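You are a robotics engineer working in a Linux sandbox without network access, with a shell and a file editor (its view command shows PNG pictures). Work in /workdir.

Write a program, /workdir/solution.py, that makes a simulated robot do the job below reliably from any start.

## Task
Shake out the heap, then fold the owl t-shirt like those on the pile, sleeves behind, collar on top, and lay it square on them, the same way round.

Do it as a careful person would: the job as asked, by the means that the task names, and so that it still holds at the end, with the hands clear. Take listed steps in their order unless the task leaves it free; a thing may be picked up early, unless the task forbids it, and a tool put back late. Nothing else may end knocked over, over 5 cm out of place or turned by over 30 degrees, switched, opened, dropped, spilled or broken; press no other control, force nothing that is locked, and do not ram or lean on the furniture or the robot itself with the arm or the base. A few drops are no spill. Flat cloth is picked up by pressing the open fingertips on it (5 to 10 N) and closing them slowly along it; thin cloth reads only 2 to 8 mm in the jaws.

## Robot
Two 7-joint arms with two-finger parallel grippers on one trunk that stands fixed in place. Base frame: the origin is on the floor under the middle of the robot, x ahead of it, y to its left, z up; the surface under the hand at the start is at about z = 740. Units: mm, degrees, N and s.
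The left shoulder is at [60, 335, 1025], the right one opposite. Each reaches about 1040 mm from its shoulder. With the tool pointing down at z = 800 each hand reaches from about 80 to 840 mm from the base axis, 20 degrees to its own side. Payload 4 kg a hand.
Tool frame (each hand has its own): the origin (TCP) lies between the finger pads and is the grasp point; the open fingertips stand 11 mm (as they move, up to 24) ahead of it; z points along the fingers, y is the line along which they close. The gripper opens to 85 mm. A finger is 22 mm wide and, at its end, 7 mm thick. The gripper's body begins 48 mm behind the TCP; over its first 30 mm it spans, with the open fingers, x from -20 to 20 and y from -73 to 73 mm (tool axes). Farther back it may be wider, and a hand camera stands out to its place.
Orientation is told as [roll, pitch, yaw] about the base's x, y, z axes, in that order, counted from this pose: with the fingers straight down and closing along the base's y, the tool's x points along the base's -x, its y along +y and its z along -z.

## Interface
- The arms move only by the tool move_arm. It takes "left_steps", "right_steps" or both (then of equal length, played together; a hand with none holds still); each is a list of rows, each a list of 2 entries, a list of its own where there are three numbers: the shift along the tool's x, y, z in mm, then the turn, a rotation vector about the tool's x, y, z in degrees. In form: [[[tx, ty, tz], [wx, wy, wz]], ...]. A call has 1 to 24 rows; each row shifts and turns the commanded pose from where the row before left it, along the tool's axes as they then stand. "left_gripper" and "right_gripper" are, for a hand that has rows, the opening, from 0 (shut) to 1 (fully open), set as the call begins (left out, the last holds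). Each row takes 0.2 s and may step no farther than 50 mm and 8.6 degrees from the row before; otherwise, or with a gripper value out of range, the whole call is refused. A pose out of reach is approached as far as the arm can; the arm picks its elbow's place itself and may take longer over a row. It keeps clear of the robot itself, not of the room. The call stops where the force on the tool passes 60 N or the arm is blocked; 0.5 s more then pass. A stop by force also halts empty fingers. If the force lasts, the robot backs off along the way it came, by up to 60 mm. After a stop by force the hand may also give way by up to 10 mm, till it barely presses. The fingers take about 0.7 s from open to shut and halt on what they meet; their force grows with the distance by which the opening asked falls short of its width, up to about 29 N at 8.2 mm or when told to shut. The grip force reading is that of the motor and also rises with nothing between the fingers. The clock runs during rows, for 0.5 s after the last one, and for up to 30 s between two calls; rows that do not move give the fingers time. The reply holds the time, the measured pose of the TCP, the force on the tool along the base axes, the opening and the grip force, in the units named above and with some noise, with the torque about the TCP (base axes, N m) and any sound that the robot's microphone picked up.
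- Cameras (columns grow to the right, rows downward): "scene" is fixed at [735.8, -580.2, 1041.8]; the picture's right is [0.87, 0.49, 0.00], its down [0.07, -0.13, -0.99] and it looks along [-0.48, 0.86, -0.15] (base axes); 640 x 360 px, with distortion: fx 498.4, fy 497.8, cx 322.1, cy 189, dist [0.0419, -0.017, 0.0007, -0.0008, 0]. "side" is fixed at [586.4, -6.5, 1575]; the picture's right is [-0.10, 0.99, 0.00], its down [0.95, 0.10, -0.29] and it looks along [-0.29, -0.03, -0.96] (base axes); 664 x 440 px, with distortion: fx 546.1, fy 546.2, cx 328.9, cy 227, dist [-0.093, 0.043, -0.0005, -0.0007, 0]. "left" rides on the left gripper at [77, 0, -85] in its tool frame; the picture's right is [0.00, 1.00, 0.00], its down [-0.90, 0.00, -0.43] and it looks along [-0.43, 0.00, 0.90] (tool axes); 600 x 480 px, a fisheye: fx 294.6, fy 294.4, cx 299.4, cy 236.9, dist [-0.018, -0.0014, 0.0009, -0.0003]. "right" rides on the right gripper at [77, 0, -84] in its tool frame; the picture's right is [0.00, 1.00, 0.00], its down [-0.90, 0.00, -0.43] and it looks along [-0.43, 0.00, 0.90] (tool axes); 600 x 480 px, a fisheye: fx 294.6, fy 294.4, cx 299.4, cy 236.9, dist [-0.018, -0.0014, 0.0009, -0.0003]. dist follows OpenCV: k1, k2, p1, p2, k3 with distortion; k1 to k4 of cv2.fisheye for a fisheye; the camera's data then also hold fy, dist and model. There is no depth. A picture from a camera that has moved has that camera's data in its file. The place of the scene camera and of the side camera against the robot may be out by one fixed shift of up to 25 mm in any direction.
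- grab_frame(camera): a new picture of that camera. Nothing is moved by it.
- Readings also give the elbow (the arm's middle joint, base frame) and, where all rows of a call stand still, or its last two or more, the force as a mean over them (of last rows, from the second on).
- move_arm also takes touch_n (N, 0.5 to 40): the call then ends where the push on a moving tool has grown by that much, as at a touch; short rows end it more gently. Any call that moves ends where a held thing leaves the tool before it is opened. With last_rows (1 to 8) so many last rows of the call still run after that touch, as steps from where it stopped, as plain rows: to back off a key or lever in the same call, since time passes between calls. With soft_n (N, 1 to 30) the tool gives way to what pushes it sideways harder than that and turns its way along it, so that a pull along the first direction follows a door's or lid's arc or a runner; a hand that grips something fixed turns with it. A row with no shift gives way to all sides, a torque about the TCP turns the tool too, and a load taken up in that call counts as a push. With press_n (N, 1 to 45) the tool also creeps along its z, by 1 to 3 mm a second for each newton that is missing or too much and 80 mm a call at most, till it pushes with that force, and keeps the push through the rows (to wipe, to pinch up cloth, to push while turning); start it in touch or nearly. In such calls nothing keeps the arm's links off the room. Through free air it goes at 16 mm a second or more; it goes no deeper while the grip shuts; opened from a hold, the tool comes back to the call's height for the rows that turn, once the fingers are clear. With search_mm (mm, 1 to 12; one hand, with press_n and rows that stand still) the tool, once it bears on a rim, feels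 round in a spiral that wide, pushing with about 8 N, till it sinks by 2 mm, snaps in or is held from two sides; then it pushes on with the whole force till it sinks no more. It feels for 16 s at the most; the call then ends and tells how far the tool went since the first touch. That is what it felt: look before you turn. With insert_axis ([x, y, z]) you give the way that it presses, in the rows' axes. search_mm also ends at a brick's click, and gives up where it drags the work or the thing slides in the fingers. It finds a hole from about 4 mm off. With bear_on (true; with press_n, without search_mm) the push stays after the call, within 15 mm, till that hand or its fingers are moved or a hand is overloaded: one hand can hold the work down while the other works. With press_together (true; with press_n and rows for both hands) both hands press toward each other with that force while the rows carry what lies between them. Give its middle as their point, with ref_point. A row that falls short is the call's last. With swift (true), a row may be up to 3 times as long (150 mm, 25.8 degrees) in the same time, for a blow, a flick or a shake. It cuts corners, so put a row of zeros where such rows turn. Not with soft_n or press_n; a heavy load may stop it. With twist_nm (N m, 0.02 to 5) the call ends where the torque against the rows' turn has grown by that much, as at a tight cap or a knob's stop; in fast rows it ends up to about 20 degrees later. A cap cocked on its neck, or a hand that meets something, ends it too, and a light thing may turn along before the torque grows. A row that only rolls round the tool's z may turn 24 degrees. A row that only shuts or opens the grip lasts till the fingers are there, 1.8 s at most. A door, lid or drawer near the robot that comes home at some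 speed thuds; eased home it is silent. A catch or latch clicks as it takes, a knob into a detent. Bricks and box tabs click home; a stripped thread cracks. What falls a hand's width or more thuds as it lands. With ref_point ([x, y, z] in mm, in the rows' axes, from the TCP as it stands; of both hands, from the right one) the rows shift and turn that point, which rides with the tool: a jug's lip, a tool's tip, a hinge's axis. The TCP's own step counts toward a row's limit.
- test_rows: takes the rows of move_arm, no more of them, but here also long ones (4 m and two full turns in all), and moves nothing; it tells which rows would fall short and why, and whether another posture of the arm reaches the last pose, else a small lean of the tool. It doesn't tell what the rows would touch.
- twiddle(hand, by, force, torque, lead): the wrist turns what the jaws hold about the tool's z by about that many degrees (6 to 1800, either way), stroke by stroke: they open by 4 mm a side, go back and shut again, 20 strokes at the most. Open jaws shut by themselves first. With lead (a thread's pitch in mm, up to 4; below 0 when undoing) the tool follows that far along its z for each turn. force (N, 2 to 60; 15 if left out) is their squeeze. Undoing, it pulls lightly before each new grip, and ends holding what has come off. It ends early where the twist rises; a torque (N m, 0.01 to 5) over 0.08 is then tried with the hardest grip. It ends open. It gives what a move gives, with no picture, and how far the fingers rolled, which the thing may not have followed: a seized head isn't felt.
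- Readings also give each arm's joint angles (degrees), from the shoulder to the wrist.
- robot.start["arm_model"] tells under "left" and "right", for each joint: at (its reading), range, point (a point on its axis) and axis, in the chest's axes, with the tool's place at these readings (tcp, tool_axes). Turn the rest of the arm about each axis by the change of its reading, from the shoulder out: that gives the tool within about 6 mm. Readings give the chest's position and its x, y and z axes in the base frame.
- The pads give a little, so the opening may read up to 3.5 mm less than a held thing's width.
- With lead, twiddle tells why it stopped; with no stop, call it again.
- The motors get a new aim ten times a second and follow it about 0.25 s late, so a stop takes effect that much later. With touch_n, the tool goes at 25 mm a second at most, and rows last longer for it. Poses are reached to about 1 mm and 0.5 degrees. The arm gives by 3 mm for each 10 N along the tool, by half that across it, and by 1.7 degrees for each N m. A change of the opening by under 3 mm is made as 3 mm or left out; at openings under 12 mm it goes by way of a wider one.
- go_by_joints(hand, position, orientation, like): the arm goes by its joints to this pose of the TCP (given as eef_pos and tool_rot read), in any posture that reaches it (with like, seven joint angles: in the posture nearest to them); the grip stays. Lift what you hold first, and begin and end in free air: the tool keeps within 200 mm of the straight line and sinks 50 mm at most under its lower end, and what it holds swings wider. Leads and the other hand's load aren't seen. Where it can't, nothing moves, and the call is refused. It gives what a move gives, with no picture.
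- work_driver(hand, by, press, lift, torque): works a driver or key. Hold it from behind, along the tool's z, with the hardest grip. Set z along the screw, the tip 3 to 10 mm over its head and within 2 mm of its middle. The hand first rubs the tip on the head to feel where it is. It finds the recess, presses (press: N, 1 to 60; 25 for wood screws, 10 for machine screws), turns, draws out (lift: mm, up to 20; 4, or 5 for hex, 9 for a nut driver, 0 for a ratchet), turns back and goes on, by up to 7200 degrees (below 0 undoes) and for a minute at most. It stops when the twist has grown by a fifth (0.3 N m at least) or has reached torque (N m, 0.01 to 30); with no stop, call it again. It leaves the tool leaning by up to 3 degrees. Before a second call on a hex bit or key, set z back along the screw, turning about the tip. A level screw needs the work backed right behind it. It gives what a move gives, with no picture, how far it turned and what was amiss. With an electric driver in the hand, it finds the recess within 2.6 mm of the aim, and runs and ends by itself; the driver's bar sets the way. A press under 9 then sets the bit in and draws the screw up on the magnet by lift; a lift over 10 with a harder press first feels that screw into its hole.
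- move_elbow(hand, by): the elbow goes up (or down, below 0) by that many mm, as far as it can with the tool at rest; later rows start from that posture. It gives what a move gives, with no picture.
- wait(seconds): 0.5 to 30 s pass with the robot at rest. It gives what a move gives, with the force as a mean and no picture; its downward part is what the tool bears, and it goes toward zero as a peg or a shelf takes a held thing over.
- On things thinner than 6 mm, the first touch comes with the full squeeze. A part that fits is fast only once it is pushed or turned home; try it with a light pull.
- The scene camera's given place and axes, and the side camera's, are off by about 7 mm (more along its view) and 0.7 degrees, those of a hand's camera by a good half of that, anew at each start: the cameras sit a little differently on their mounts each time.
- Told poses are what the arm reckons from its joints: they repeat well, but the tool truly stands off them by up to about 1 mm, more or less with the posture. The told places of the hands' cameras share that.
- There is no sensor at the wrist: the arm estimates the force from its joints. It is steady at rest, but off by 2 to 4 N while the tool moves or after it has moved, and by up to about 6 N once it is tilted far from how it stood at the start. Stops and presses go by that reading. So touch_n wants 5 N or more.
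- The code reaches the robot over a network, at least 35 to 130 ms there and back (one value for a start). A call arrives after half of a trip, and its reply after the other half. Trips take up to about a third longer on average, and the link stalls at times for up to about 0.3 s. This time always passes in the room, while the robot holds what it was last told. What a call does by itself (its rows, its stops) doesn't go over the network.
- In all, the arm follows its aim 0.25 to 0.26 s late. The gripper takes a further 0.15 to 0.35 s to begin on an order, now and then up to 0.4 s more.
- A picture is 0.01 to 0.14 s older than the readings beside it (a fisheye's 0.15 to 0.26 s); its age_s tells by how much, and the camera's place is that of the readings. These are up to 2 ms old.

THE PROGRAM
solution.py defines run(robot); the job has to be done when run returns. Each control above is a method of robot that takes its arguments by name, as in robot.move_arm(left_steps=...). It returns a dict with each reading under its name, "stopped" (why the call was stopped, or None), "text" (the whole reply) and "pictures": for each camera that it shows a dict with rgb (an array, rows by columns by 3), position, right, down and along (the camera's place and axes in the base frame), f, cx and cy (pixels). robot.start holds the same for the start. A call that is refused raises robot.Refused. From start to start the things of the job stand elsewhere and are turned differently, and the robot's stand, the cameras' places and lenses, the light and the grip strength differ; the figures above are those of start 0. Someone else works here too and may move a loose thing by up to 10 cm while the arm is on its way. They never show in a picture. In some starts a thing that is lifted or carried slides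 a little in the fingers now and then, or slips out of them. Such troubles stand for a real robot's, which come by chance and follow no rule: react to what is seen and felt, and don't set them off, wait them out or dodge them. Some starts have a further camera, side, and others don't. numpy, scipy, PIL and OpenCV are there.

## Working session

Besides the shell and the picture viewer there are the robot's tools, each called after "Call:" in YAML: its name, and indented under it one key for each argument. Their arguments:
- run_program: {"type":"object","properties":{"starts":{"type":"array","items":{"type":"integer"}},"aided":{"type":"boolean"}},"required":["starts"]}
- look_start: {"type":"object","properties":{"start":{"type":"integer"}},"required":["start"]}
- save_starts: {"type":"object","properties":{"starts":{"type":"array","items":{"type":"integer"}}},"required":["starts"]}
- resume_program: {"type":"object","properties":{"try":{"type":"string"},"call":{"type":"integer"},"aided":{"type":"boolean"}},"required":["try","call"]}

Start 0 reads:
t: 0.0
left_eef_pos: [435.4, 146.8, 1085.1]
left_tool_rot: [0.0, 0.1, -0.1]
left_wrist_force: [0.0, 0.0, 0.0]
left_moment: [0.0, 0.0, 0.0]
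left_width: 85.1
left_finger_force: 0.0
left_joint angles: [-2.7, 18.9, -40.6, 81.2, 12.2, 84.4, 142.5]
left_elbow: [192.0, 343.0, 1424.0]
right_eef_pos: [418.6, -189.3, 1109.3]
right_tool_rot: [0.0, 0.0, 0.1]
right_wrist_force: [0.0, 0.0, 0.0]
right_moment: [0.0, 0.0, 0.0]
right_width: 85.1
right_finger_force: 0.1
right_joint angles: [-14.6, 14.7, -47.4, 82.8, 10.8, 87.1, 147.8]
right_elbow: [157.1, -362.9, 1433.2]
chest position: [0.1, 0.1, 1024.8]
chest axes: [[1.0, 0.0, 0.0], [0.0, 1.0, 0.0], [0.0, 0.0, 1.0]]
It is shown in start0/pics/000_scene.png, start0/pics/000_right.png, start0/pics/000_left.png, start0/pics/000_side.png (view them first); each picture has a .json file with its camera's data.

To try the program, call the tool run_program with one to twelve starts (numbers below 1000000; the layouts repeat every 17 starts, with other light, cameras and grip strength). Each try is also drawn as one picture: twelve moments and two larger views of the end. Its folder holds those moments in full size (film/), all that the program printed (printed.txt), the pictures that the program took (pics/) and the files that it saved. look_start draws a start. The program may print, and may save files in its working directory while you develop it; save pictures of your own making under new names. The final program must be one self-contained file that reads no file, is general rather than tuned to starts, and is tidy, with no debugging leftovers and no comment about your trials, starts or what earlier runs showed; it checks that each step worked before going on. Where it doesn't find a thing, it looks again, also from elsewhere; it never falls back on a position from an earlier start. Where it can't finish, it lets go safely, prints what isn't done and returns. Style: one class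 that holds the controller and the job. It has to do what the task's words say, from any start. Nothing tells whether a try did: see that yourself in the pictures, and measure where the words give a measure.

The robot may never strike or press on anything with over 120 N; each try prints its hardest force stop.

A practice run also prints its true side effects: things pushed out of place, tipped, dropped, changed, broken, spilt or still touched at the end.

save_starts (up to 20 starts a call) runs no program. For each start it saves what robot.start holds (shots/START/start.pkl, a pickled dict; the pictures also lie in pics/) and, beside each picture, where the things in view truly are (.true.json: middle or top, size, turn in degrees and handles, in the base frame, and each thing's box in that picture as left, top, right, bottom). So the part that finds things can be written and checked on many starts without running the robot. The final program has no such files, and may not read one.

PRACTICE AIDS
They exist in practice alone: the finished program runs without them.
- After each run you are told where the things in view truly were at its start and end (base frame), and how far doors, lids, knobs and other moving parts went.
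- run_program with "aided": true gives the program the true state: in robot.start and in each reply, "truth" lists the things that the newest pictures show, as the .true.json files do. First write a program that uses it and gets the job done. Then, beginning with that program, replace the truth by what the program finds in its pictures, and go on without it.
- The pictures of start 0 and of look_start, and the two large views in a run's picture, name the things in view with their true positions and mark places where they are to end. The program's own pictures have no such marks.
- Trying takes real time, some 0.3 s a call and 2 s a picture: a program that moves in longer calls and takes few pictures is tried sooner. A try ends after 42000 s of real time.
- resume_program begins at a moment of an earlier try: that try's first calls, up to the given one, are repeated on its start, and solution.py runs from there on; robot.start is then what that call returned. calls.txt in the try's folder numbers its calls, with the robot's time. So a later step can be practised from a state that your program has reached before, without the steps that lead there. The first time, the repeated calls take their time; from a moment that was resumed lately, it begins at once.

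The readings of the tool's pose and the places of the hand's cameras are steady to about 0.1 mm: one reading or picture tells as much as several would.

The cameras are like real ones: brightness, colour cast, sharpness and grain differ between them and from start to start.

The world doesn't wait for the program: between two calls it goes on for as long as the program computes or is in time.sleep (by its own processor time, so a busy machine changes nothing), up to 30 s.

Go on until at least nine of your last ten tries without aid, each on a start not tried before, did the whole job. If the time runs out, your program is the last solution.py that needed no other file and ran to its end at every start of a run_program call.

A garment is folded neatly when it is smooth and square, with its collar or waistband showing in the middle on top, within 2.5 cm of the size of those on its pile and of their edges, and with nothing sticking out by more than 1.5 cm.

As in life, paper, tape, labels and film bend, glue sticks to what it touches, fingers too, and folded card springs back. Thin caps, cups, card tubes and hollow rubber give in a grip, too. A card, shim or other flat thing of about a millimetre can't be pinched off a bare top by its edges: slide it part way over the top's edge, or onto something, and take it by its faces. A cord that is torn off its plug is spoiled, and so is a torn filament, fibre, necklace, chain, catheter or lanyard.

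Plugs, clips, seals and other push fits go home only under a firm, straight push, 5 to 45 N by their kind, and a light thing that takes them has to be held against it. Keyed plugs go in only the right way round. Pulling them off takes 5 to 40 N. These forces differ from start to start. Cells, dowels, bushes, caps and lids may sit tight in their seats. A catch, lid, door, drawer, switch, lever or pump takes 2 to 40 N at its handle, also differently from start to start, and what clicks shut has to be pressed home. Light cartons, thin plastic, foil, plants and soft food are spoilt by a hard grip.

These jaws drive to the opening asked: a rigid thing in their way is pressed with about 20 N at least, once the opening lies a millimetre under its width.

```bash
cd /workdir && ls -laR . | head -50 && cat start0/pics/*.json; nproc; free -g; python3 -V
```

```text
.:
total 16
drwxr-xr-x  4 agent agent 4096 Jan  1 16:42 .
drwxr-xr-x 22 root  root  4096 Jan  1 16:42 ..
drwxr-xr-x  2 agent agent 4096 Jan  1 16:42 pics
drwxr-xr-x  3 agent agent 4096 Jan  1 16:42 start0

./pics:
total 8
drwxr-xr-x 2 agent agent 4096 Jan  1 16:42 .
drwxr-xr-x 4 agent agent 4096 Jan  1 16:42 ..

./start0:
total 12
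drwxr-xr-x 3 agent agent 4096 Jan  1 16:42 .
drwxr-xr-x 4 agent agent 4096 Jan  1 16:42 ..
drwxr-xr-x 2 agent agent 4096 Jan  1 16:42 pics

./start0/pics:
total 1300
drwxr-xr-x 2 agent agent   4096 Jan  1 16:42 .
drwxr-xr-x 3 agent agent   4096 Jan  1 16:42 ..
-rw-r--r-- 1 agent agent    272 Jan  1  1970 000_left.json
-rw-r--r-- 1 agent agent 335412 Jan  1  1970 000_left.png
-rw-r--r-- 1 agent agent    272 Jan  1  1970 000_right.json
-rw-r--r-- 1 agent agent 354612 Jan  1  1970 000_right.png
-rw-r--r-- 1 agent agent    274 Jan  1  1970 000_scene.json
-rw-r--r-- 1 agent agent 272465 Jan  1  1970 000_scene.png
-rw-r--r-- 1 agent agent    272 Jan  1  1970 000_side.json
-rw-r--r-- 1 agent agent 338084 Jan  1  1970 000_side.png
{"position": [358.1, 147.2, 1169.5], "right": [0.0011, 1.0, -0.0008], "down": [0.9034, -0.0006, 0.4288], "along": [0.4288, -0.0012, -0.9034], "f": 294.6, "cx": 299.4, "cy": 236.9, "fy": 294.4, "dist": [-0.018, -0.0014, 0.0009, -0.0003], "model": "fisheye", "age_s": 0.199}{"position": [342.4, -188.4, 1194.4], "right": [-0.0022, 1.0, -0.0004], "down": [0.9026, 0.0021, 0.4304], "along": [0.4304, 0.0006, -0.9027], "f": 294.6, "cx": 299.4, "cy": 236.9, "fy": 294.4, "dist": [-0.018, -0.0014, 0.0009, -0.0003], "model": "fisheye", "age_s": 0.238}{"position": [735.8, -580.2, 1041.8], "right": [0.8719, 0.4898, 0.0], "down": [0.0727, -0.1294, -0.9889], "along": [-0.4843, 0.8622, -0.1485], "f": 498.4, "cx": 322.1, "cy": 189.0, "fy": 497.8, "dist": [0.0419, -0.017, 0.0007, -0.0008, 0], "model": "radial", "age_s": 0.074}{"position": [586.4, -6.5, 1575.0], "right": [-0.0996, 0.995, 0.0], "down": [0.9524, 0.0953, -0.2897], "along": [-0.2883, -0.0288, -0.9571], "f": 546.1, "cx": 328.9, "cy": 227.0, "fy": 546.2, "dist": [-0.093, 0.043, -0.0005, -0.0007, 0], "model": "radial",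 "age_s": 0.099}2
               total        used        free      shared  buff/cache   available
Mem:               3           0           3           0           0           3
Swap:              0           0           0
Python 3.13.15
```

View /workdir/start0/pics/000_scene.png

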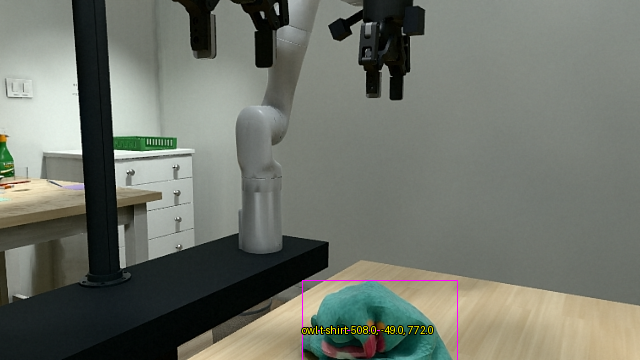

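View /workdir/start0/pics/000_side.png

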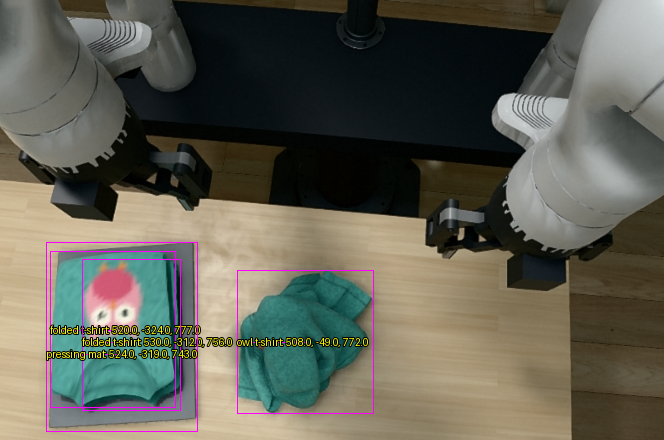

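View /workdir/start0/pics/000_left.png

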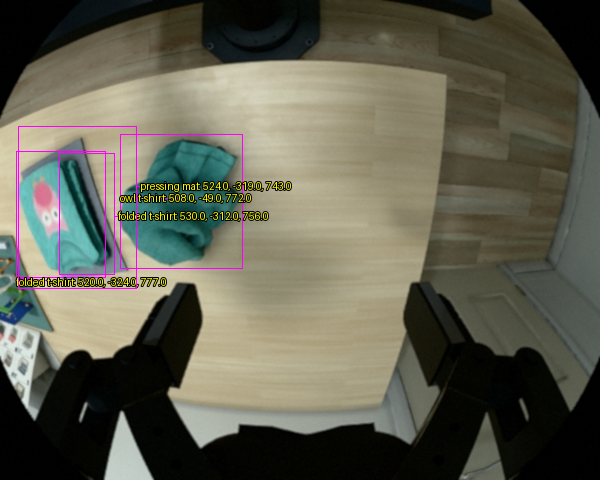

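View /workdir/start0/pics/000_right.png

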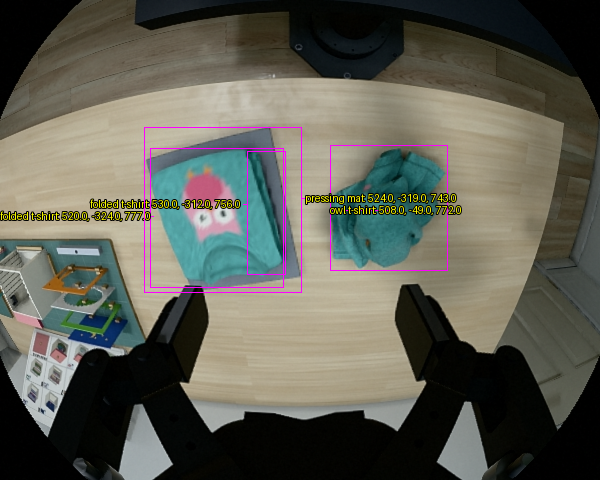

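Call:
save_starts:
  starts: [0,1,2,3,4,5,6,7,8,9,10,11,12,13,14,15,16]

```text
shots/0: start.pkl, pics/000_scene.true.json, pics/000_right.true.json, pics/000_left.true.json, pics/000_side.true.json
shots/1: start.pkl, pics/000_scene.true.json, pics/000_right.true.json, pics/000_left.true.json, pics/000_side.true.json
shots/2: start.pkl, pics/000_scene.true.json, pics/000_right.true.json, pics/000_left.true.json, pics/000_side.true.json
shots/3: start.pkl, pics/000_scene.true.json, pics/000_right.true.json, pics/000_left.true.json, pics/000_side.true.json
shots/4: start.pkl, pics/000_scene.true.json, pics/000_right.true.json, pics/000_left.true.json, pics/000_side.true.json
shots/5: start.pkl, pics/000_scene.true.json, pics/000_right.true.json, pics/000_left.true.json, pics/000_side.true.json
shots/6: start.pkl, pics/000_scene.true.json, pics/000_right.true.json, pics/000_left.true.json, pics/000_side.true.json
shots/7: start.pkl, pics/000_scene.true.json, pics/000_right.true.json, pics/000_left.true.json, pics/000_side.true.json
shots/8: start.pkl, pics/000_scene.true.json, pics/000_right.true.json, pics/000_left.true.json, pics/000_side.true.json
shots/9: start.pkl, pics/000_scene.true.json, pics/000_right.true.json, pics/000_left.true.json, pics/000_side.true.json
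shots/10: start.pkl, pics/000_scene.true.json, pics/000_right.true.json, pics/000_left.true.json, pics/000_side.true.json
shots/11: start.pkl, pics/000_scene.true.json, pics/000_right.true.json, pics/000_left.true.json, pics/000_side.true.json
shots/12: start.pkl, pics/000_scene.true.json, pics/000_right.true.json, pics/000_left.true.json, pics/000_side.true.json
shots/13: start.pkl, pics/000_scene.true.json, pics/000_right.true.json, pics/000_left.true.json, pics/000_side.true.json
shots/14: start.pkl, pics/000_scene.true.json, pics/000_right.true.json, pics/000_left.true.json, pics/000_side.true.json
shots/15: start.pkl, pics/000_scene.true.json, pics/000_right.true.json, pics/000_left.true.json, pics/000_side.true.json
shots/16: start.pkl, pics/000_scene.true.json, pics/000_right.true.json, pics/000_left.true.json, pics/000_side.true.json
```

```bash
cd /workdir; pip list 2>/dev/null; which gcc g++ cc clang; df -h /workdir
```

```text
Filesystem      Size  Used Avail Use% Mounted on
/dev/vda        252G  1.4G   80G   2% /which: no gcc in (/usr/local/sbin:/usr/local/bin:/usr/sbin:/usr/bin:/sbin:/bin)
which: no g++ in (/usr/local/sbin:/usr/local/bin:/usr/sbin:/usr/bin:/sbin:/bin)
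which: no cc in (/usr/local/sbin:/usr/local/bin:/usr/sbin:/usr/bin:/sbin:/bin)
which: no clang in (/usr/local/sbin:/usr/local/bin:/usr/sbin:/usr/bin:/sbin:/bin)
```

```bash
cd /workdir && python3 -c "
import sys, pkgutil
print([m.name for m in pkgutil.iter_modules() if 'site-packages' in str(getattr(m.module_finder,'path',''))])
import cv2, scipy, numpy; print(cv2.__version__, scipy.__version__, numpy.__version__)
"; ls shots/0 shots/0/pics; cat shots/0/pics/000_right.true.json; python3 -c "
import pickle
s=pickle.load(open('shots/0/start.pkl','rb'))
for k,v in s.items():
    if k=='pictures':
        for c,p in v.items(): print(c,{a:(b if a!='rgb' else b.shape) for a,b in p.items()})
    else: print(k,v)
"
```

```text
['OpenGL', 'PIL', 'absl', 'etils', 'fsspec', 'glfw', 'importlib_resources', 'mujoco', 'numpy', 'scipy', 'typing_extensions', 'zipp']
4.12.0 1.16.1 2.3.5
shots/0:
pics
start.pkl

shots/0/pics:
000_left.json
000_left.png
000_left.true.json
000_right.json
000_right.png
000_right.true.json
000_scene.json
000_scene.png
000_scene.true.json
000_side.json
000_side.png
000_side.true.json
{"time_s": 0.0, "things": [{"name": "owl t-shirt", "centre": [508.0, -49.0, 772.0], "corners": [[402.0, -27.0, 742.0], [599.0, -130.0, 743.0], [618.0, -77.0, 744.0], [436.0, 56.0, 748.0]], "top_z": 851.0, "own_corners": [[584.0, -27.0, 741.0], [515.0, -51.0, 741.0], [438.0, 37.0, 741.0], [578.0, -112.0, 741.0]], "lies_open": 0.21, "neck": [421.0, -45.0, 745.0], "box": [330, 145, 447, 270]}, {"name": "folded t-shirt", "centre": [520.0, -324.0, 777.0], "size": [189.0, 229.0, 21.0], "yaw": -79.0, "tilt": 0, "foot_top_z": [767.0, 788.0], "box": [150, 148, 283, 287]}, {"name": "folded t-shirt", "centre": [530.0, -312.0, 756.0], "size": [189.0, 229.0, 21.0], "yaw": -81.0, "tilt": 0, "foot_top_z":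 [744.0, 768.0], "box": [247, 151, 285, 274]}, {"name": "pressing mat", "centre": [524.0, -319.0, 743.0], "size": [220.0, 270.0, 6.0], "yaw": -80.0, "tilt": 0, "foot_top_z": [740.0, 746.0], "box": [144, 127, 301, 292]}]}stopped None
text t: 0.0
left_eef_pos: [435.4, 146.8, 1085.1]
left_tool_rot: [0.0, 0.1, -0.1]
left_wrist_force: [0.0, 0.0, 0.0]
left_moment: [0.0, 0.0, 0.0]
left_width: 85.1
left_finger_force: 0.0
left_joint angles: [-2.7, 18.9, -40.6, 81.2, 12.2, 84.4, 142.5]
left_elbow: [192.0, 343.0, 1424.0]
right_eef_pos: [418.6, -189.3, 1109.3]
right_tool_rot: [0.0, 0.0, 0.1]
right_wrist_force: [0.0, 0.0, 0.0]
right_moment: [0.0, 0.0, 0.0]
right_width: 85.1
right_finger_force: 0.1
right_joint angles: [-14.6, 14.7, -47.4, 82.8, 10.8, 87.1, 147.8]
right_elbow: [157.1, -362.9, 1433.2]
chest position: [0.1, 0.1, 1024.8]
chest axes: [[1.0, 0.0, 0.0], [0.0, 1.0, 0.0], [0.0, 0.0, 1.0]]
t 0.0
left_eef_pos [435.4, 146.8, 1085.1]
left_tool_rot [0.0, 0.1, -0.1]
left_wrist_force [0.0, 0.0, 0.0]
left_moment [0.0, 0.0, 0.0]
left_width 85.1
left_finger_force 0.0
left_joint angles [-2.7, 18.9, -40.6, 81.2, 12.2, 84.4, 142.5]
left_elbow [192.0, 343.0, 1424.0]
right_eef_pos [418.6, -189.3, 1109.3]
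right_tool_rot [0.0, 0.0, 0.1]
right_wrist_force [0.0, 0.0, 0.0]
right_moment [0.0, 0.0, 0.0]
right_width 85.1
right_finger_force 0.1
right_joint angles [-14.6, 14.7, -47.4, 82.8, 10.8, 87.1, 147.8]
right_elbow [157.1, -362.9, 1433.2]
chest position [0.1, 0.1, 1024.8]
chest axes [[1.0, 0.0, 0.0], [0.0, 1.0, 0.0], [0.0, 0.0, 1.0]]
scene {'position': array([ 735.8, -580.2, 1041.8]), 'right': array([0.8719, 0.4898, 0.    ]), 'down': array([ 0.0727, -0.1294, -0.9889]), 'along': array([-0.4843,  0.8622, -0.1485]), 'f': 498.4, 'cx': 322.1, 'cy': 189.0, 'fy': 497.8, 'dist': array([ 0.0419, -0.017 ,  0.0007, -0.0008,  0.    ]), 'model': 'radial', 'age_s': 0.074, 'rgb': (360, 640, 3)}
right {'position': array([ 342.4, -188.4, 1194.4]), 'right': array([-2.2e-03,  1.0e+00, -4.0e-04]), 'down': array([0.9026, 0.0021, 0.4304]), 'along': array([ 4.304e-01,  6.000e-04, -9.027e-01]), 'f': 294.6, 'cx': 299.4, 'cy': 236.9, 'fy': 294.4, 'dist': array([-0.018 , -0.0014,  0.0009, -0.0003]), 'model': 'fisheye', 'age_s': 0.238, 'rgb': (480, 600, 3)}
left {'position': array([ 358.1,  147.2, 1169.5]), 'right': array([ 1.1e-03,  1.0e+00, -8.0e-04]), 'down': array([ 9.034e-01, -6.000e-04,  4.288e-01]), 'along': array([ 0.4288, -0.0012, -0.9034]), 'f': 294.6, 'cx': 299.4, 'cy': 236.9, 'fy': 294.4, 'dist': array([-0.018 , -0.0014,  0.0009, -0.0003]), 'model': 'fisheye', 'age_s': 0.199, 'rgb': (480, 600, 3)}
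side {'position': array([ 586.4,   -6.5, 1575. ]), 'right': array([-0.0996,  0.995 ,  0.    ]), 'down': array([ 0.9524,  0.0953, -0.2897]), 'along': array([-0.2883, -0.0288, -0.9571]), 'f': 546.1, 'cx': 328.9, 'cy': 227.0, 'fy': 546.2, 'dist': array([-0.093 ,  0.043 , -0.0005, -0.0007,  0.    ]), 'model': 'radial', 'age_s': 0.099, 'rgb': (440, 664, 3)}
arm_model {'left': {'at': [-2.67, 18.88, -40.61, 81.2, 12.17, 84.4, 142.47], 'range': [[-175.0, 175.0], [-126.0, 126.0], [-175.0, 175.0], [2.0, 145.0], [-175.0, 175.0], [-117.0, 117.0], [-175.0, 175.0]], 'point': [[60.0, 330.0, -128.4], [59.8, 335.4, 0.0], [127.5, 344.9, 199.1], [191.8, 343.1, 399.5], [352.5, 211.5, 380.4], [435.9, 147.1, 370.0], [435.6, 146.9, 202.5]], 'axis': [[0.0, 0.0, -1.0], [-0.0466, 0.9989, 0.0], [0.3233, 0.0151, 0.9462], [0.5798, 0.7871, -0.2106], [0.7886, -0.6071, -0.098], [0.6099, 0.7924, -0.0009], [-0.0009, -0.0004, -1.0]], 'slides': [False, False, False, False, False, False, False], 'tcp': [435.5, 146.8, 60.5], 'tool_axes': [[-1.0, 0.001, 0.0009], [0.001, 1.0, -0.0004], [-0.0009, -0.0004, -1.0]]}, 'right': {'at': [-14.61, 14.68, -47.4, 82.82, 10.79, 87.13, 147.76], 'range': [[-175.0, 175.0], [-126.0, 126.0], [-175.0, 175.0], [2.0, 145.0], [-175.0, 175.0], [-117.0, 117.0], [-175.0, 175.0]], 'point': [[60.0, -330.0, -128.4], [58.6, -335.2, 0.0], [108.6, -354.8, 203.5], [156.9, -362.9, 408.2], [329.4, -246.1, 399.1], [418.7, -189.3, 393.9], [418.7, -189.2, 226.4]], 'axis': [[0.0, 0.0, 1.0], [0.2522, 0.9677, 0.0], [-0.2453, 0.0639, -0.9673], [-0.5183, 0.8346, 0.1866], [-0.8435, -0.5349, 0.0494], [-0.5356, 0.8445, -0.0004], [-0.0008, 0.0, 1.0]], 'slides': [False, False, False, False, False, False, False], 'tcp': [418.8, -189.2, 84.4], 'tool_axes': [[-1.0, -0.0025, -0.0008], [-0.0025, 1.0, 0.0], [0.0008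, 0.0, -1.0]]}}
```

```bash
cd /workdir && mkdir -p view && cat > mont.py <<'E'
import pickle, json, numpy as np, cv2
S=[pickle.load(open(f'shots/{i}/start.pkl','rb')) for i in range(17)]
for i,s in enumerate(S):
    print(i, list(s['pictures']), s['left_eef_pos'], s['right_eef_pos'], s['chest position'], [np.round(s['pictures'][c]['position']).tolist() for c in s['pictures'] if c in('scene','side')])
    seen={}
    for c in s['pictures']:
        for t in json.load(open(f'shots/{i}/pics/000_{c}.true.json'))['things']:
            t.pop('box',None); seen[(t['name'],tuple(t['centre']))]=t
    for t in seen.values(): print('    ',t)
for g in range(0,17,3):
    rows=[]
    for i in range(g,min(17,g+3)):
        r=[]
        for c in ('right','left','scene'):
            im=S[i]['pictures'][c]['rgb'][:,:,::-1].copy()
            o=np.zeros((480,640,3),np.uint8); h,w=im.shape[:2]; o[:min(h,480),:min(w,640)]=im[:480,:640]
            cv2.putText(o,f'{i} {c}',(5,20),0,.7,(0,255,255),2); r.append(o)
        rows.append(np.hstack(r))
    cv2.imwrite(f'view/m{g}.png',np.vstack(rows))
E
python3 mont.py
```

```text
0 ['scene', 'right', 'left', 'side'] [435.4, 146.8, 1085.1] [418.6, -189.3, 1109.3] [0.1, 0.1, 1024.8] [[736.0, -580.0, 1042.0], [586.0, -6.0, 1575.0]]
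     {'name': 'owl t-shirt', 'centre': [508.0, -49.0, 772.0], 'corners': [[402.0, -27.0, 742.0], [599.0, -130.0, 743.0], [618.0, -77.0, 744.0], [436.0, 56.0, 748.0]], 'top_z': 851.0, 'own_corners': [[584.0, -27.0, 741.0], [515.0, -51.0, 741.0], [438.0, 37.0, 741.0], [578.0, -112.0, 741.0]], 'lies_open': 0.21, 'neck': [421.0, -45.0, 745.0]}
     {'name': 'folded t-shirt', 'centre': [520.0, -324.0, 777.0], 'size': [189.0, 229.0, 21.0], 'yaw': -79.0, 'tilt': 0, 'foot_top_z': [767.0, 788.0]}
     {'name': 'folded t-shirt', 'centre': [530.0, -312.0, 756.0], 'size': [189.0, 229.0, 21.0], 'yaw': -81.0, 'tilt': 0, 'foot_top_z': [744.0, 768.0]}
     {'name': 'pressing mat', 'centre': [524.0, -319.0, 743.0], 'size': [220.0, 270.0, 6.0], 'yaw': -80.0, 'tilt': 0, 'foot_top_z': [740.0, 746.0]}
1 ['scene', 'right', 'left', 'side'] [539.7, 65.0, 1108.4] [414.8, -427.7, 1035.5] [-0.1, 0.1, 1025.0] [[883.0, -784.0, 1070.0], [649.0, -74.0, 1640.0]]
     {'name': 'owl t-shirt', 'centre': [620.0, -271.0, 772.0], 'corners': [[520.0, -228.0, 742.0], [692.0, -370.0, 743.0], [722.0, -321.0, 744.0], [571.0, -154.0, 748.0]], 'top_z': 851.0, 'own_corners': [[699.0, -266.0, 741.0], [627.0, -275.0, 741.0], [570.0, -173.0, 741.0], [676.0, -348.0, 741.0]], 'lies_open': 0.2, 'neck': [536.0, -249.0, 745.0]}
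     {'name': 'folded t-shirt', 'centre': [564.0, -610.0, 777.0], 'size': [189.0, 229.0, 21.0], 'yaw': -102.0, 'tilt': 0, 'foot_top_z': [767.0, 788.0]}
     {'name': 'folded t-shirt', 'centre': [574.0, -612.0, 756.0], 'size': [189.0, 229.0, 21.0], 'yaw': -105.0, 'tilt': 0, 'foot_top_z': [744.0, 768.0]}
     {'name': 'pressing mat', 'centre': [570.0, -607.0, 743.0], 'size': [220.0, 270.0, 6.0], 'yaw': -103.0, 'tilt': 0, 'foot_top_z': [740.0, 746.0]}
2 ['scene', 'right', 'left', 'side'] [465.6, 280.7, 1091.8] [453.0, -76.9, 1037.2] [0.1, -0.0, 1024.8] [[240.0, 728.0, 1114.0], [618.0, 100.0, 1566.0]]
     {'name': 'owl t-shirt', 'centre': [509.0, 179.0, 772.0], 'corners': [[404.0, 206.0, 742.0], [595.0, 92.0, 743.0], [617.0, 144.0, 744.0], [444.0, 287.0, 748.0]], 'top_z': 851.0, 'own_corners': [[587.0, 196.0, 741.0], [517.0, 176.0, 741.0], [445.0, 268.0, 741.0], [576.0, 111.0, 741.0]], 'lies_open': 0.21, 'neck': [423.0, 188.0, 745.0]}
     {'name': 'folded t-shirt', 'centre': [468.0, -236.0, 777.0], 'size': [189.0, 229.0, 21.0], 'yaw': -115.0, 'tilt': 0, 'foot_top_z': [767.0, 788.0]}
     {'name': 'folded t-shirt', 'centre': [477.0, -232.0, 756.0], 'size': [189.0, 229.0, 21.0], 'yaw': -118.0, 'tilt': 0, 'foot_top_z': [744.0, 768.0]}
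     {'name': 'pressing mat', 'centre': [475.0, -234.0, 743.0], 'size': [220.0, 270.0, 6.0], 'yaw': -116.0, 'tilt': 0, 'foot_top_z': [740.0, 746.0]}
3 ['scene', 'right', 'left', 'side'] [507.2, 194.6, 1046.9] [439.8, -134.1, 1077.6] [-0.0, 0.0, 1024.8] [[223.0, -558.0, 1048.0], [557.0, -54.0, 1586.0]]
     {'name': 'owl t-shirt', 'centre': [615.0, -40.0, 772.0], 'corners': [[527.0, 23.0, 742.0], [665.0, -151.0, 743.0], [704.0, -109.0, 744.0], [592.0, 86.0, 748.0]], 'top_z': 851.0, 'own_corners': [[694.0, -51.0, 741.0], [621.0, -44.0, 741.0], [586.0, 67.0, 741.0], [654.0, -126.0, 741.0]], 'lies_open': 0.2, 'neck': [538.0, -1.0, 745.0]}
     {'name': 'folded t-shirt', 'centre': [604.0, -255.0, 777.0], 'size': [189.0, 229.0, 21.0], 'yaw': -107.0, 'tilt': 0, 'foot_top_z': [767.0, 788.0]}
     {'name': 'folded t-shirt', 'centre': [613.0, -253.0, 756.0], 'size': [189.0, 229.0, 21.0], 'yaw': -110.0, 'tilt': 0, 'foot_top_z': [744.0, 768.0]}
     {'name': 'pressing mat', 'centre': [610.0, -252.0, 743.0], 'size': [220.0, 270.0, 6.0], 'yaw': -108.0, 'tilt': 0, 'foot_top_z': [740.0, 746.0]}
4 ['scene', 'right', 'left', 'side'] [474.7, 506.2, 1056.7] [374.2, -40.2, 1066.3] [-0.1, -0.0, 1024.8] [[901.0, 834.0, 1189.0], [765.0, 129.0, 1649.0]]
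     {'name': 'owl t-shirt', 'centre': [672.0, 290.0, 772.0], 'corners': [[571.0, 330.0, 742.0], [747.0, 193.0, 743.0], [775.0, 243.0, 744.0], [620.0, 406.0, 748.0]], 'top_z': 851.0, 'own_corners': [[751.0, 297.0, 741.0], [679.0, 286.0, 741.0], [619.0, 386.0, 741.0], [730.0, 215.0, 741.0]], 'lies_open': 0.21, 'neck': [588.0, 309.0, 745.0]}
     {'name': 'folded t-shirt', 'centre': [633.0, -27.0, 777.0], 'size': [189.0, 229.0, 21.0], 'yaw': -90.0, 'tilt': 0, 'foot_top_z': [767.0, 788.0]}
     {'name': 'folded t-shirt', 'centre': [643.0, -25.0, 756.0], 'size': [189.0, 229.0, 21.0], 'yaw': -93.0, 'tilt': 0, 'foot_top_z': [744.0, 768.0]}
     {'name': 'pressing mat', 'centre': [638.0, -23.0, 743.0], 'size': [220.0, 270.0, 6.0], 'yaw': -92.0, 'tilt': 0, 'foot_top_z': [740.0, 746.0]}
5 ['scene', 'right', 'left', 'side'] [525.1, 138.2, 1024.8] [493.0, -364.9, 1093.4] [-0.0, -0.1, 1024.8] [[936.0, -598.0, 1166.0], [551.0, -54.0, 1649.0]]
     {'name': 'owl t-shirt', 'centre': [550.0, -50.0, 772.0], 'corners': [[452.0, -2.0, 742.0], [617.0, -152.0, 743.0], [649.0, -105.0, 744.0], [506.0, 70.0, 748.0]], 'top_z': 851.0, 'own_corners': [[629.0, -49.0, 741.0], [556.0, -54.0, 741.0], [504.0, 51.0, 741.0], [602.0, -129.0, 741.0]], 'lies_open': 0.21, 'neck': [467.0, -24.0, 745.0]}
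     {'name': 'folded t-shirt', 'centre': [561.0, -474.0, 777.0], 'size': [189.0, 229.0, 21.0], 'yaw': -71.0, 'tilt': 0, 'foot_top_z': [767.0, 788.0]}
     {'name': 'folded t-shirt', 'centre': [570.0, -464.0, 756.0], 'size': [189.0, 229.0, 21.0], 'yaw': -74.0, 'tilt': 0, 'foot_top_z': [744.0, 768.0]}
     {'name': 'pressing mat', 'centre': [565.0, -468.0, 743.0], 'size': [220.0, 270.0, 6.0], 'yaw': -73.0, 'tilt': 0, 'foot_top_z': [740.0, 746.0]}
6 ['scene', 'right', 'left', 'side'] [488.7, 572.1, 1032.6] [374.9, 28.3, 1039.3] [0.1, 0.1, 1024.7] [[854.0, -210.0, 1188.0], [811.0, 240.0, 1936.0]]
     {'name': 'owl t-shirt', 'centre': [481.0, 535.0, 772.0], 'corners': [[405.0, 613.0, 742.0], [510.0, 417.0, 743.0], [555.0, 451.0, 744.0], [480.0, 663.0, 748.0]], 'top_z': 851.0, 'own_corners': [[556.0, 510.0, 741.0], [486.0, 530.0, 741.0], [472.0, 646.0, 741.0], [503.0, 444.0, 741.0]], 'lies_open': 0.2, 'neck': [411.0, 588.0, 745.0]}
     {'name': 'folded t-shirt', 'centre': [449.0, 108.0, 777.0], 'size': [189.0, 229.0, 21.0], 'yaw': -85.0, 'tilt': 0, 'foot_top_z': [767.0, 788.0]}
     {'name': 'folded t-shirt', 'centre': [461.0, 116.0, 756.0], 'size': [189.0, 229.0, 21.0], 'yaw': -87.0, 'tilt': 0, 'foot_top_z': [744.0, 768.0]}
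     {'name': 'pressing mat', 'centre': [453.0, 113.0, 743.0], 'size': [220.0, 270.0, 6.0], 'yaw': -86.0, 'tilt': 0, 'foot_top_z': [740.0, 746.0]}
     {'name': 'tree layer', 'centre': [576.0, -115.0, 799.0], 'size': [140.0, 2.0, 100.0], 'yaw': -90.0, 'tilt': 2, 'foot_top_z': [749.0, 849.0]}
     {'name': 'battery light bar', 'centre': [529.0, -115.0, 757.0], 'size': [139.0, 16.0, 16.0], 'yaw': -90.0, 'tilt': 0, 'foot_top_z': [749.0, 765.0]}
     {'name': 'scalloped mount', 'centre': [623.0, -115.0, 799.0], 'size': [140.0, 2.0, 100.0], 'yaw': -90.0, 'tilt': 2, 'foot_top_z': [749.0, 849.0]}
     {'name': 'grass layer', 'centre': [674.0, -115.0, 799.0], 'size': [140.0, 2.0, 100.0], 'yaw': -90.0, 'tilt': 2, 'foot_top_z': [749.0, 849.0]}
     {'name': 'sky layer', 'centre': [720.0, -115.0, 799.0], 'size': [140.0, 2.0, 100.0], 'yaw': -90.0, 'tilt': 2, 'foot_top_z': [749.0, 849.0]}
7 ['scene', 'right', 'left', 'side'] [430.3, 163.5, 1074.0] [498.9, -214.7, 1043.9] [-0.1, -0.0, 1024.8] [[102.0, -553.0, 1043.0], [661.0, -19.0, 1565.0]]
     {'name': 'owl t-shirt', 'centre': [523.0, 38.0, 772.0], 'corners': [[451.0, 118.0, 742.0], [548.0, -82.0, 743.0], [595.0, -50.0, 744.0], [528.0, 165.0, 748.0]], 'top_z': 851.0, 'own_corners': [[598.0, 10.0, 741.0], [528.0, 32.0, 741.0], [518.0, 148.0, 741.0], [542.0, -55.0, 741.0]], 'lies_open': 0.2, 'neck': [456.0, 93.0, 745.0]}
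     {'name': 'folded t-shirt', 'centre': [547.0, -360.0, 777.0], 'size': [189.0, 229.0, 21.0], 'yaw': -67.0, 'tilt': 0, 'foot_top_z': [767.0, 788.0]}
     {'name': 'folded t-shirt', 'centre': [555.0, -353.0, 756.0], 'size': [189.0, 229.0, 21.0], 'yaw': -70.0, 'tilt': 0, 'foot_top_z': [744.0, 768.0]}
     {'name': 'pressing mat', 'centre': [550.0, -354.0, 743.0], 'size': [220.0, 270.0, 6.0], 'yaw': -68.0, 'tilt': 0, 'foot_top_z': [740.0, 746.0]}
8 ['scene', 'right', 'left', 'side'] [439.6, 133.4, 1103.4] [488.1, -239.0, 1006.4] [-0.1, 0.0, 1024.8] [[803.0, 854.0, 1105.0], [265.0, -105.0, 1622.0]]
     {'name': 'owl t-shirt', 'centre': [444.0, -59.0, 772.0], 'corners': [[344.0, -17.0, 742.0], [517.0, -157.0, 743.0], [546.0, -108.0, 744.0], [394.0, 58.0, 748.0]], 'top_z': 851.0, 'own_corners': [[523.0, -53.0, 741.0], [451.0, -63.0, 741.0], [393.0, 39.0, 741.0], [500.0, -135.0, 741.0]], 'lies_open': 0.21, 'neck': [360.0, -38.0, 745.0]}
     {'name': 'folded t-shirt', 'centre': [404.0, -343.0, 777.0], 'size': [189.0, 229.0, 21.0], 'yaw': -80.0, 'tilt': 0, 'foot_top_z': [767.0, 788.0]}
     {'name': 'folded t-shirt', 'centre': [415.0, -331.0, 756.0], 'size': [189.0, 229.0, 21.0], 'yaw': -82.0, 'tilt': 0, 'foot_top_z': [744.0, 768.0]}
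     {'name': 'pressing mat', 'centre': [408.0, -337.0, 743.0], 'size': [220.0, 270.0, 6.0], 'yaw': -81.0, 'tilt': 0, 'foot_top_z': [740.0, 746.0]}
9 ['scene', 'right', 'left', 'side'] [476.9, 260.0, 1012.4] [441.6, -129.3, 1081.0] [0.0, -0.1, 1024.8] [[897.0, 413.0, 1148.0], [233.0, -121.0, 1570.0]]
     {'name': 'owl t-shirt', 'centre': [494.0, -12.0, 772.0], 'corners': [[390.0, 18.0, 742.0], [579.0, -100.0, 743.0], [602.0, -48.0, 744.0], [430.0, 98.0, 748.0]], 'top_z': 851.0, 'own_corners': [[572.0, 4.0, 741.0], [501.0, -14.0, 741.0], [431.0, 79.0, 741.0], [560.0, -80.0, 741.0]], 'lies_open': 0.21, 'neck': [408.0, -1.0, 745.0]}
     {'name': 'folded t-shirt', 'centre': [408.0, -265.0, 777.0], 'size': [189.0, 229.0, 21.0], 'yaw': -96.0, 'tilt': 0, 'foot_top_z': [767.0, 788.0]}
     {'name': 'folded t-shirt', 'centre': [418.0, -268.0, 756.0], 'size': [189.0, 229.0, 21.0], 'yaw': -99.0, 'tilt': 0, 'foot_top_z': [744.0, 768.0]}
     {'name': 'pressing mat', 'centre': [413.0, -261.0, 743.0], 'size': [220.0, 270.0, 6.0], 'yaw': -97.0, 'tilt': 0, 'foot_top_z': [740.0, 746.0]}
10 ['scene', 'right', 'left', 'side'] [458.3, 292.3, 1057.4] [441.6, -127.6, 1047.0] [0.1, -0.0, 1024.7] [[105.0, -531.0, 1093.0], [623.0, 88.0, 1567.0]]
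     {'name': 'owl t-shirt', 'centre': [508.0, 107.0, 772.0], 'corners': [[404.0, 138.0, 742.0], [591.0, 17.0, 743.0], [615.0, 69.0, 744.0], [446.0, 218.0, 748.0]], 'top_z': 851.0, 'own_corners': [[586.0, 121.0, 741.0], [515.0, 104.0, 741.0], [447.0, 198.0, 741.0], [572.0, 37.0, 741.0]], 'lies_open': 0.2, 'neck': [422.0, 118.0, 745.0]}
     {'name': 'folded t-shirt', 'centre': [382.0, -241.0, 777.0], 'size': [189.0, 229.0, 21.0], 'yaw': -87.0, 'tilt': 0, 'foot_top_z': [767.0, 788.0]}
     {'name': 'folded t-shirt', 'centre': [393.0, -235.0, 756.0], 'size': [189.0, 229.0, 21.0], 'yaw': -90.0, 'tilt': 0, 'foot_top_z': [744.0, 768.0]}
     {'name': 'pressing mat', 'centre': [387.0, -236.0, 743.0], 'size': [220.0, 270.0, 6.0], 'yaw': -88.0, 'tilt': 0, 'foot_top_z': [740.0, 746.0]}
11 ['scene', 'right', 'left', 'side'] [455.4, 63.0, 1112.3] [518.8, -352.7, 1021.3] [0.0, 0.0, 1024.8] [[203.0, -767.0, 1229.0], [161.0, -168.0, 1618.0]]
     {'name': 'owl t-shirt', 'centre': [506.0, -124.0, 772.0], 'corners': [[403.0, -90.0, 742.0], [586.0, -216.0, 743.0], [611.0, -165.0, 744.0], [447.0, -11.0, 748.0]], 'top_z': 851.0, 'own_corners': [[584.0, -112.0, 741.0], [513.0, -127.0, 741.0], [447.0, -31.0, 741.0], [568.0, -196.0, 741.0]], 'lies_open': 0.21, 'neck': [420.0, -110.0, 745.0]}
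     {'name': 'folded t-shirt', 'centre': [458.0, -437.0, 777.0], 'size': [189.0, 229.0, 21.0], 'yaw': -94.0, 'tilt': 0, 'foot_top_z': [767.0, 788.0]}
     {'name': 'folded t-shirt', 'centre': [468.0, -438.0, 756.0], 'size': [189.0, 229.0, 21.0], 'yaw': -97.0, 'tilt': 0, 'foot_top_z': [744.0, 768.0]}
     {'name': 'pressing mat', 'centre': [464.0, -433.0, 743.0], 'size': [220.0, 270.0, 6.0], 'yaw': -95.0, 'tilt': 0, 'foot_top_z': [740.0, 746.0]}
     {'name': 'scalloped mount', 'centre': [574.0, -715.0, 799.0], 'size': [140.0, 2.0, 100.0], 'yaw': -90.0, 'tilt': 2, 'foot_top_z': [749.0, 849.0]}
     {'name': 'tree layer', 'centre': [526.0, -715.0, 799.0], 'size': [140.0, 2.0, 100.0], 'yaw': -90.0, 'tilt': 2, 'foot_top_z': [749.0, 849.0]}
     {'name': 'grass layer', 'centre': [625.0, -715.0, 799.0], 'size': [140.0, 2.0, 100.0], 'yaw': -90.0, 'tilt': 2, 'foot_top_z': [749.0, 849.0]}
     {'name': 'battery light bar', 'centre': [479.0, -715.0, 757.0], 'size': [139.0, 16.0, 16.0], 'yaw': -90.0, 'tilt': 0, 'foot_top_z': [749.0, 765.0]}
12 ['scene', 'right', 'left', 'side'] [481.7, 251.4, 1017.4] [445.2, -114.0, 1089.4] [0.0, -0.1, 1024.7] [[921.0, -329.0, 1111.0], [602.0, 82.0, 1574.0]]
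     {'name': 'owl t-shirt', 'centre': [577.0, 16.0, 772.0], 'corners': [[477.0, 59.0, 742.0], [649.0, -83.0, 743.0], [679.0, -34.0, 744.0], [528.0, 133.0, 748.0]], 'top_z': 851.0, 'own_corners': [[656.0, 21.0, 741.0], [584.0, 12.0, 741.0], [527.0, 114.0, 741.0], [633.0, -61.0, 741.0]], 'lies_open': 0.21, 'neck': [493.0, 37.0, 745.0]}
     {'name': 'folded t-shirt', 'centre': [506.0, -305.0, 777.0], 'size': [189.0, 229.0, 21.0], 'yaw': -88.0, 'tilt': 0, 'foot_top_z': [767.0, 788.0]}
     {'name': 'folded t-shirt', 'centre': [516.0, -300.0, 756.0], 'size': [189.0, 229.0, 21.0], 'yaw': -91.0, 'tilt': 0, 'foot_top_z': [744.0, 768.0]}
     {'name': 'pressing mat', 'centre': [511.0, -300.0, 743.0], 'size': [220.0, 270.0, 6.0], 'yaw': -90.0, 'tilt': 0, 'foot_top_z': [740.0, 746.0]}
13 ['scene', 'right', 'left', 'side'] [443.0, 123.0, 1103.8] [426.5, -170.3, 1097.4] [0.1, 0.0, 1024.7] [[166.0, -616.0, 1112.0], [212.0, -179.0, 1557.0]]
     {'name': 'owl t-shirt', 'centre': [518.0, -98.0, 772.0], 'corners': [[414.0, -67.0, 742.0], [602.0, -187.0, 743.0], [625.0, -135.0, 744.0], [455.0, 13.0, 748.0]], 'top_z': 851.0, 'own_corners': [[596.0, -83.0, 741.0], [525.0, -100.0, 741.0], [456.0, -6.0, 741.0], [583.0, -167.0, 741.0]], 'lies_open': 0.21, 'neck': [432.0, -86.0, 745.0]}
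     {'name': 'folded t-shirt', 'centre': [506.0, -343.0, 777.0], 'size': [189.0, 229.0, 21.0], 'yaw': -108.0, 'tilt': 0, 'foot_top_z': [767.0, 788.0]}
     {'name': 'folded t-shirt', 'centre': [515.0, -341.0, 756.0], 'size': [189.0, 229.0, 21.0], 'yaw': -110.0, 'tilt': 0, 'foot_top_z': [744.0, 768.0]}
     {'name': 'pressing mat', 'centre': [512.0, -340.0, 743.0], 'size': [220.0, 270.0, 6.0], 'yaw': -109.0, 'tilt': 0, 'foot_top_z': [740.0, 746.0]}
14 ['scene', 'right', 'left', 'side'] [448.8, 436.4, 1088.2] [373.1, -49.4, 1066.0] [-0.0, -0.0, 1024.8] [[787.0, -344.0, 1098.0], [216.0, 187.0, 1661.0]]
     {'name': 'owl t-shirt', 'centre': [449.0, 189.0, 772.0], 'corners': [[366.0, 260.0, 742.0], [488.0, 73.0, 743.0], [530.0, 111.0, 744.0], [437.0, 316.0, 748.0]], 'top_z': 851.0, 'own_corners': [[526.0, 170.0, 741.0], [454.0, 184.0, 741.0], [430.0, 298.0, 741.0], [479.0, 99.0, 741.0]], 'lies_open': 0.21, 'neck': [375.0, 235.0, 745.0]}
     {'name': 'folded t-shirt', 'centre': [429.0, -120.0, 777.0], 'size': [189.0, 229.0, 21.0], 'yaw': -87.0, 'tilt': 0, 'foot_top_z': [767.0, 788.0]}
     {'name': 'folded t-shirt', 'centre': [440.0, -114.0, 756.0], 'size': [189.0, 229.0, 21.0], 'yaw': -89.0, 'tilt': 0, 'foot_top_z': [744.0, 768.0]}
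     {'name': 'pressing mat', 'centre': [434.0, -115.0, 743.0], 'size': [220.0, 270.0, 6.0], 'yaw': -88.0, 'tilt': 0, 'foot_top_z': [740.0, 746.0]}
15 ['scene', 'right', 'left', 'side'] [542.8, 24.5, 1077.5] [493.9, -386.3, 1031.2] [-0.2, 0.1, 1025.0] [[280.0, -833.0, 1221.0], [561.0, -47.0, 1623.0]]
     {'name': 'owl t-shirt', 'centre': [473.0, -166.0, 772.0], 'corners': [[383.0, -105.0, 742.0], [526.0, -276.0, 743.0], [564.0, -234.0, 744.0], [447.0, -41.0, 748.0]], 'top_z': 851.0, 'own_corners': [[552.0, -175.0, 741.0], [479.0, -170.0, 741.0], [442.0, -60.0, 741.0], [514.0, -251.0, 741.0]], 'lies_open': 0.2, 'neck': [395.0, -128.0, 745.0]}
     {'name': 'folded t-shirt', 'centre': [433.0, -478.0, 777.0], 'size': [189.0, 229.0, 21.0], 'yaw': -105.0, 'tilt': 0, 'foot_top_z': [767.0, 788.0]}
     {'name': 'folded t-shirt', 'centre': [442.0, -478.0, 756.0], 'size': [189.0, 229.0, 21.0], 'yaw': -107.0, 'tilt': 0, 'foot_top_z': [744.0, 768.0]}
     {'name': 'pressing mat', 'centre': [439.0, -475.0, 743.0], 'size': [220.0, 270.0, 6.0], 'yaw': -106.0, 'tilt': 0, 'foot_top_z': [740.0, 746.0]}
16 ['scene', 'right', 'left', 'side'] [540.7, 277.5, 1002.1] [444.1, -119.9, 1108.5] [0.1, -0.0, 1024.7] [[757.0, -424.0, 1219.0], [283.0, 34.0, 1615.0]]
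     {'name': 'owl t-shirt', 'centre': [530.0, 7.0, 772.0], 'corners': [[432.0, 55.0, 742.0], [596.0, -96.0, 743.0], [628.0, -49.0, 744.0], [487.0, 127.0, 749.0]], 'top_z': 851.0, 'own_corners': [[609.0, 8.0, 741.0], [536.0, 3.0, 741.0], [485.0, 108.0, 741.0], [581.0, -73.0, 741.0]], 'lies_open': 0.21, 'neck': [447.0, 33.0, 745.0]}
     {'name': 'folded t-shirt', 'centre': [471.0, -298.0, 777.0], 'size': [189.0, 229.0, 21.0], 'yaw': -86.0, 'tilt': 0, 'foot_top_z': [767.0, 788.0]}
     {'name': 'folded t-shirt', 'centre': [483.0, -291.0, 756.0], 'size': [189.0, 229.0, 21.0], 'yaw': -89.0, 'tilt': 0, 'foot_top_z': [744.0, 768.0]}
     {'name': 'pressing mat', 'centre': [476.0, -293.0, 743.0], 'size': [220.0, 270.0, 6.0], 'yaw': -87.0, 'tilt': 0, 'foot_top_z': [740.0, 746.0]}
```

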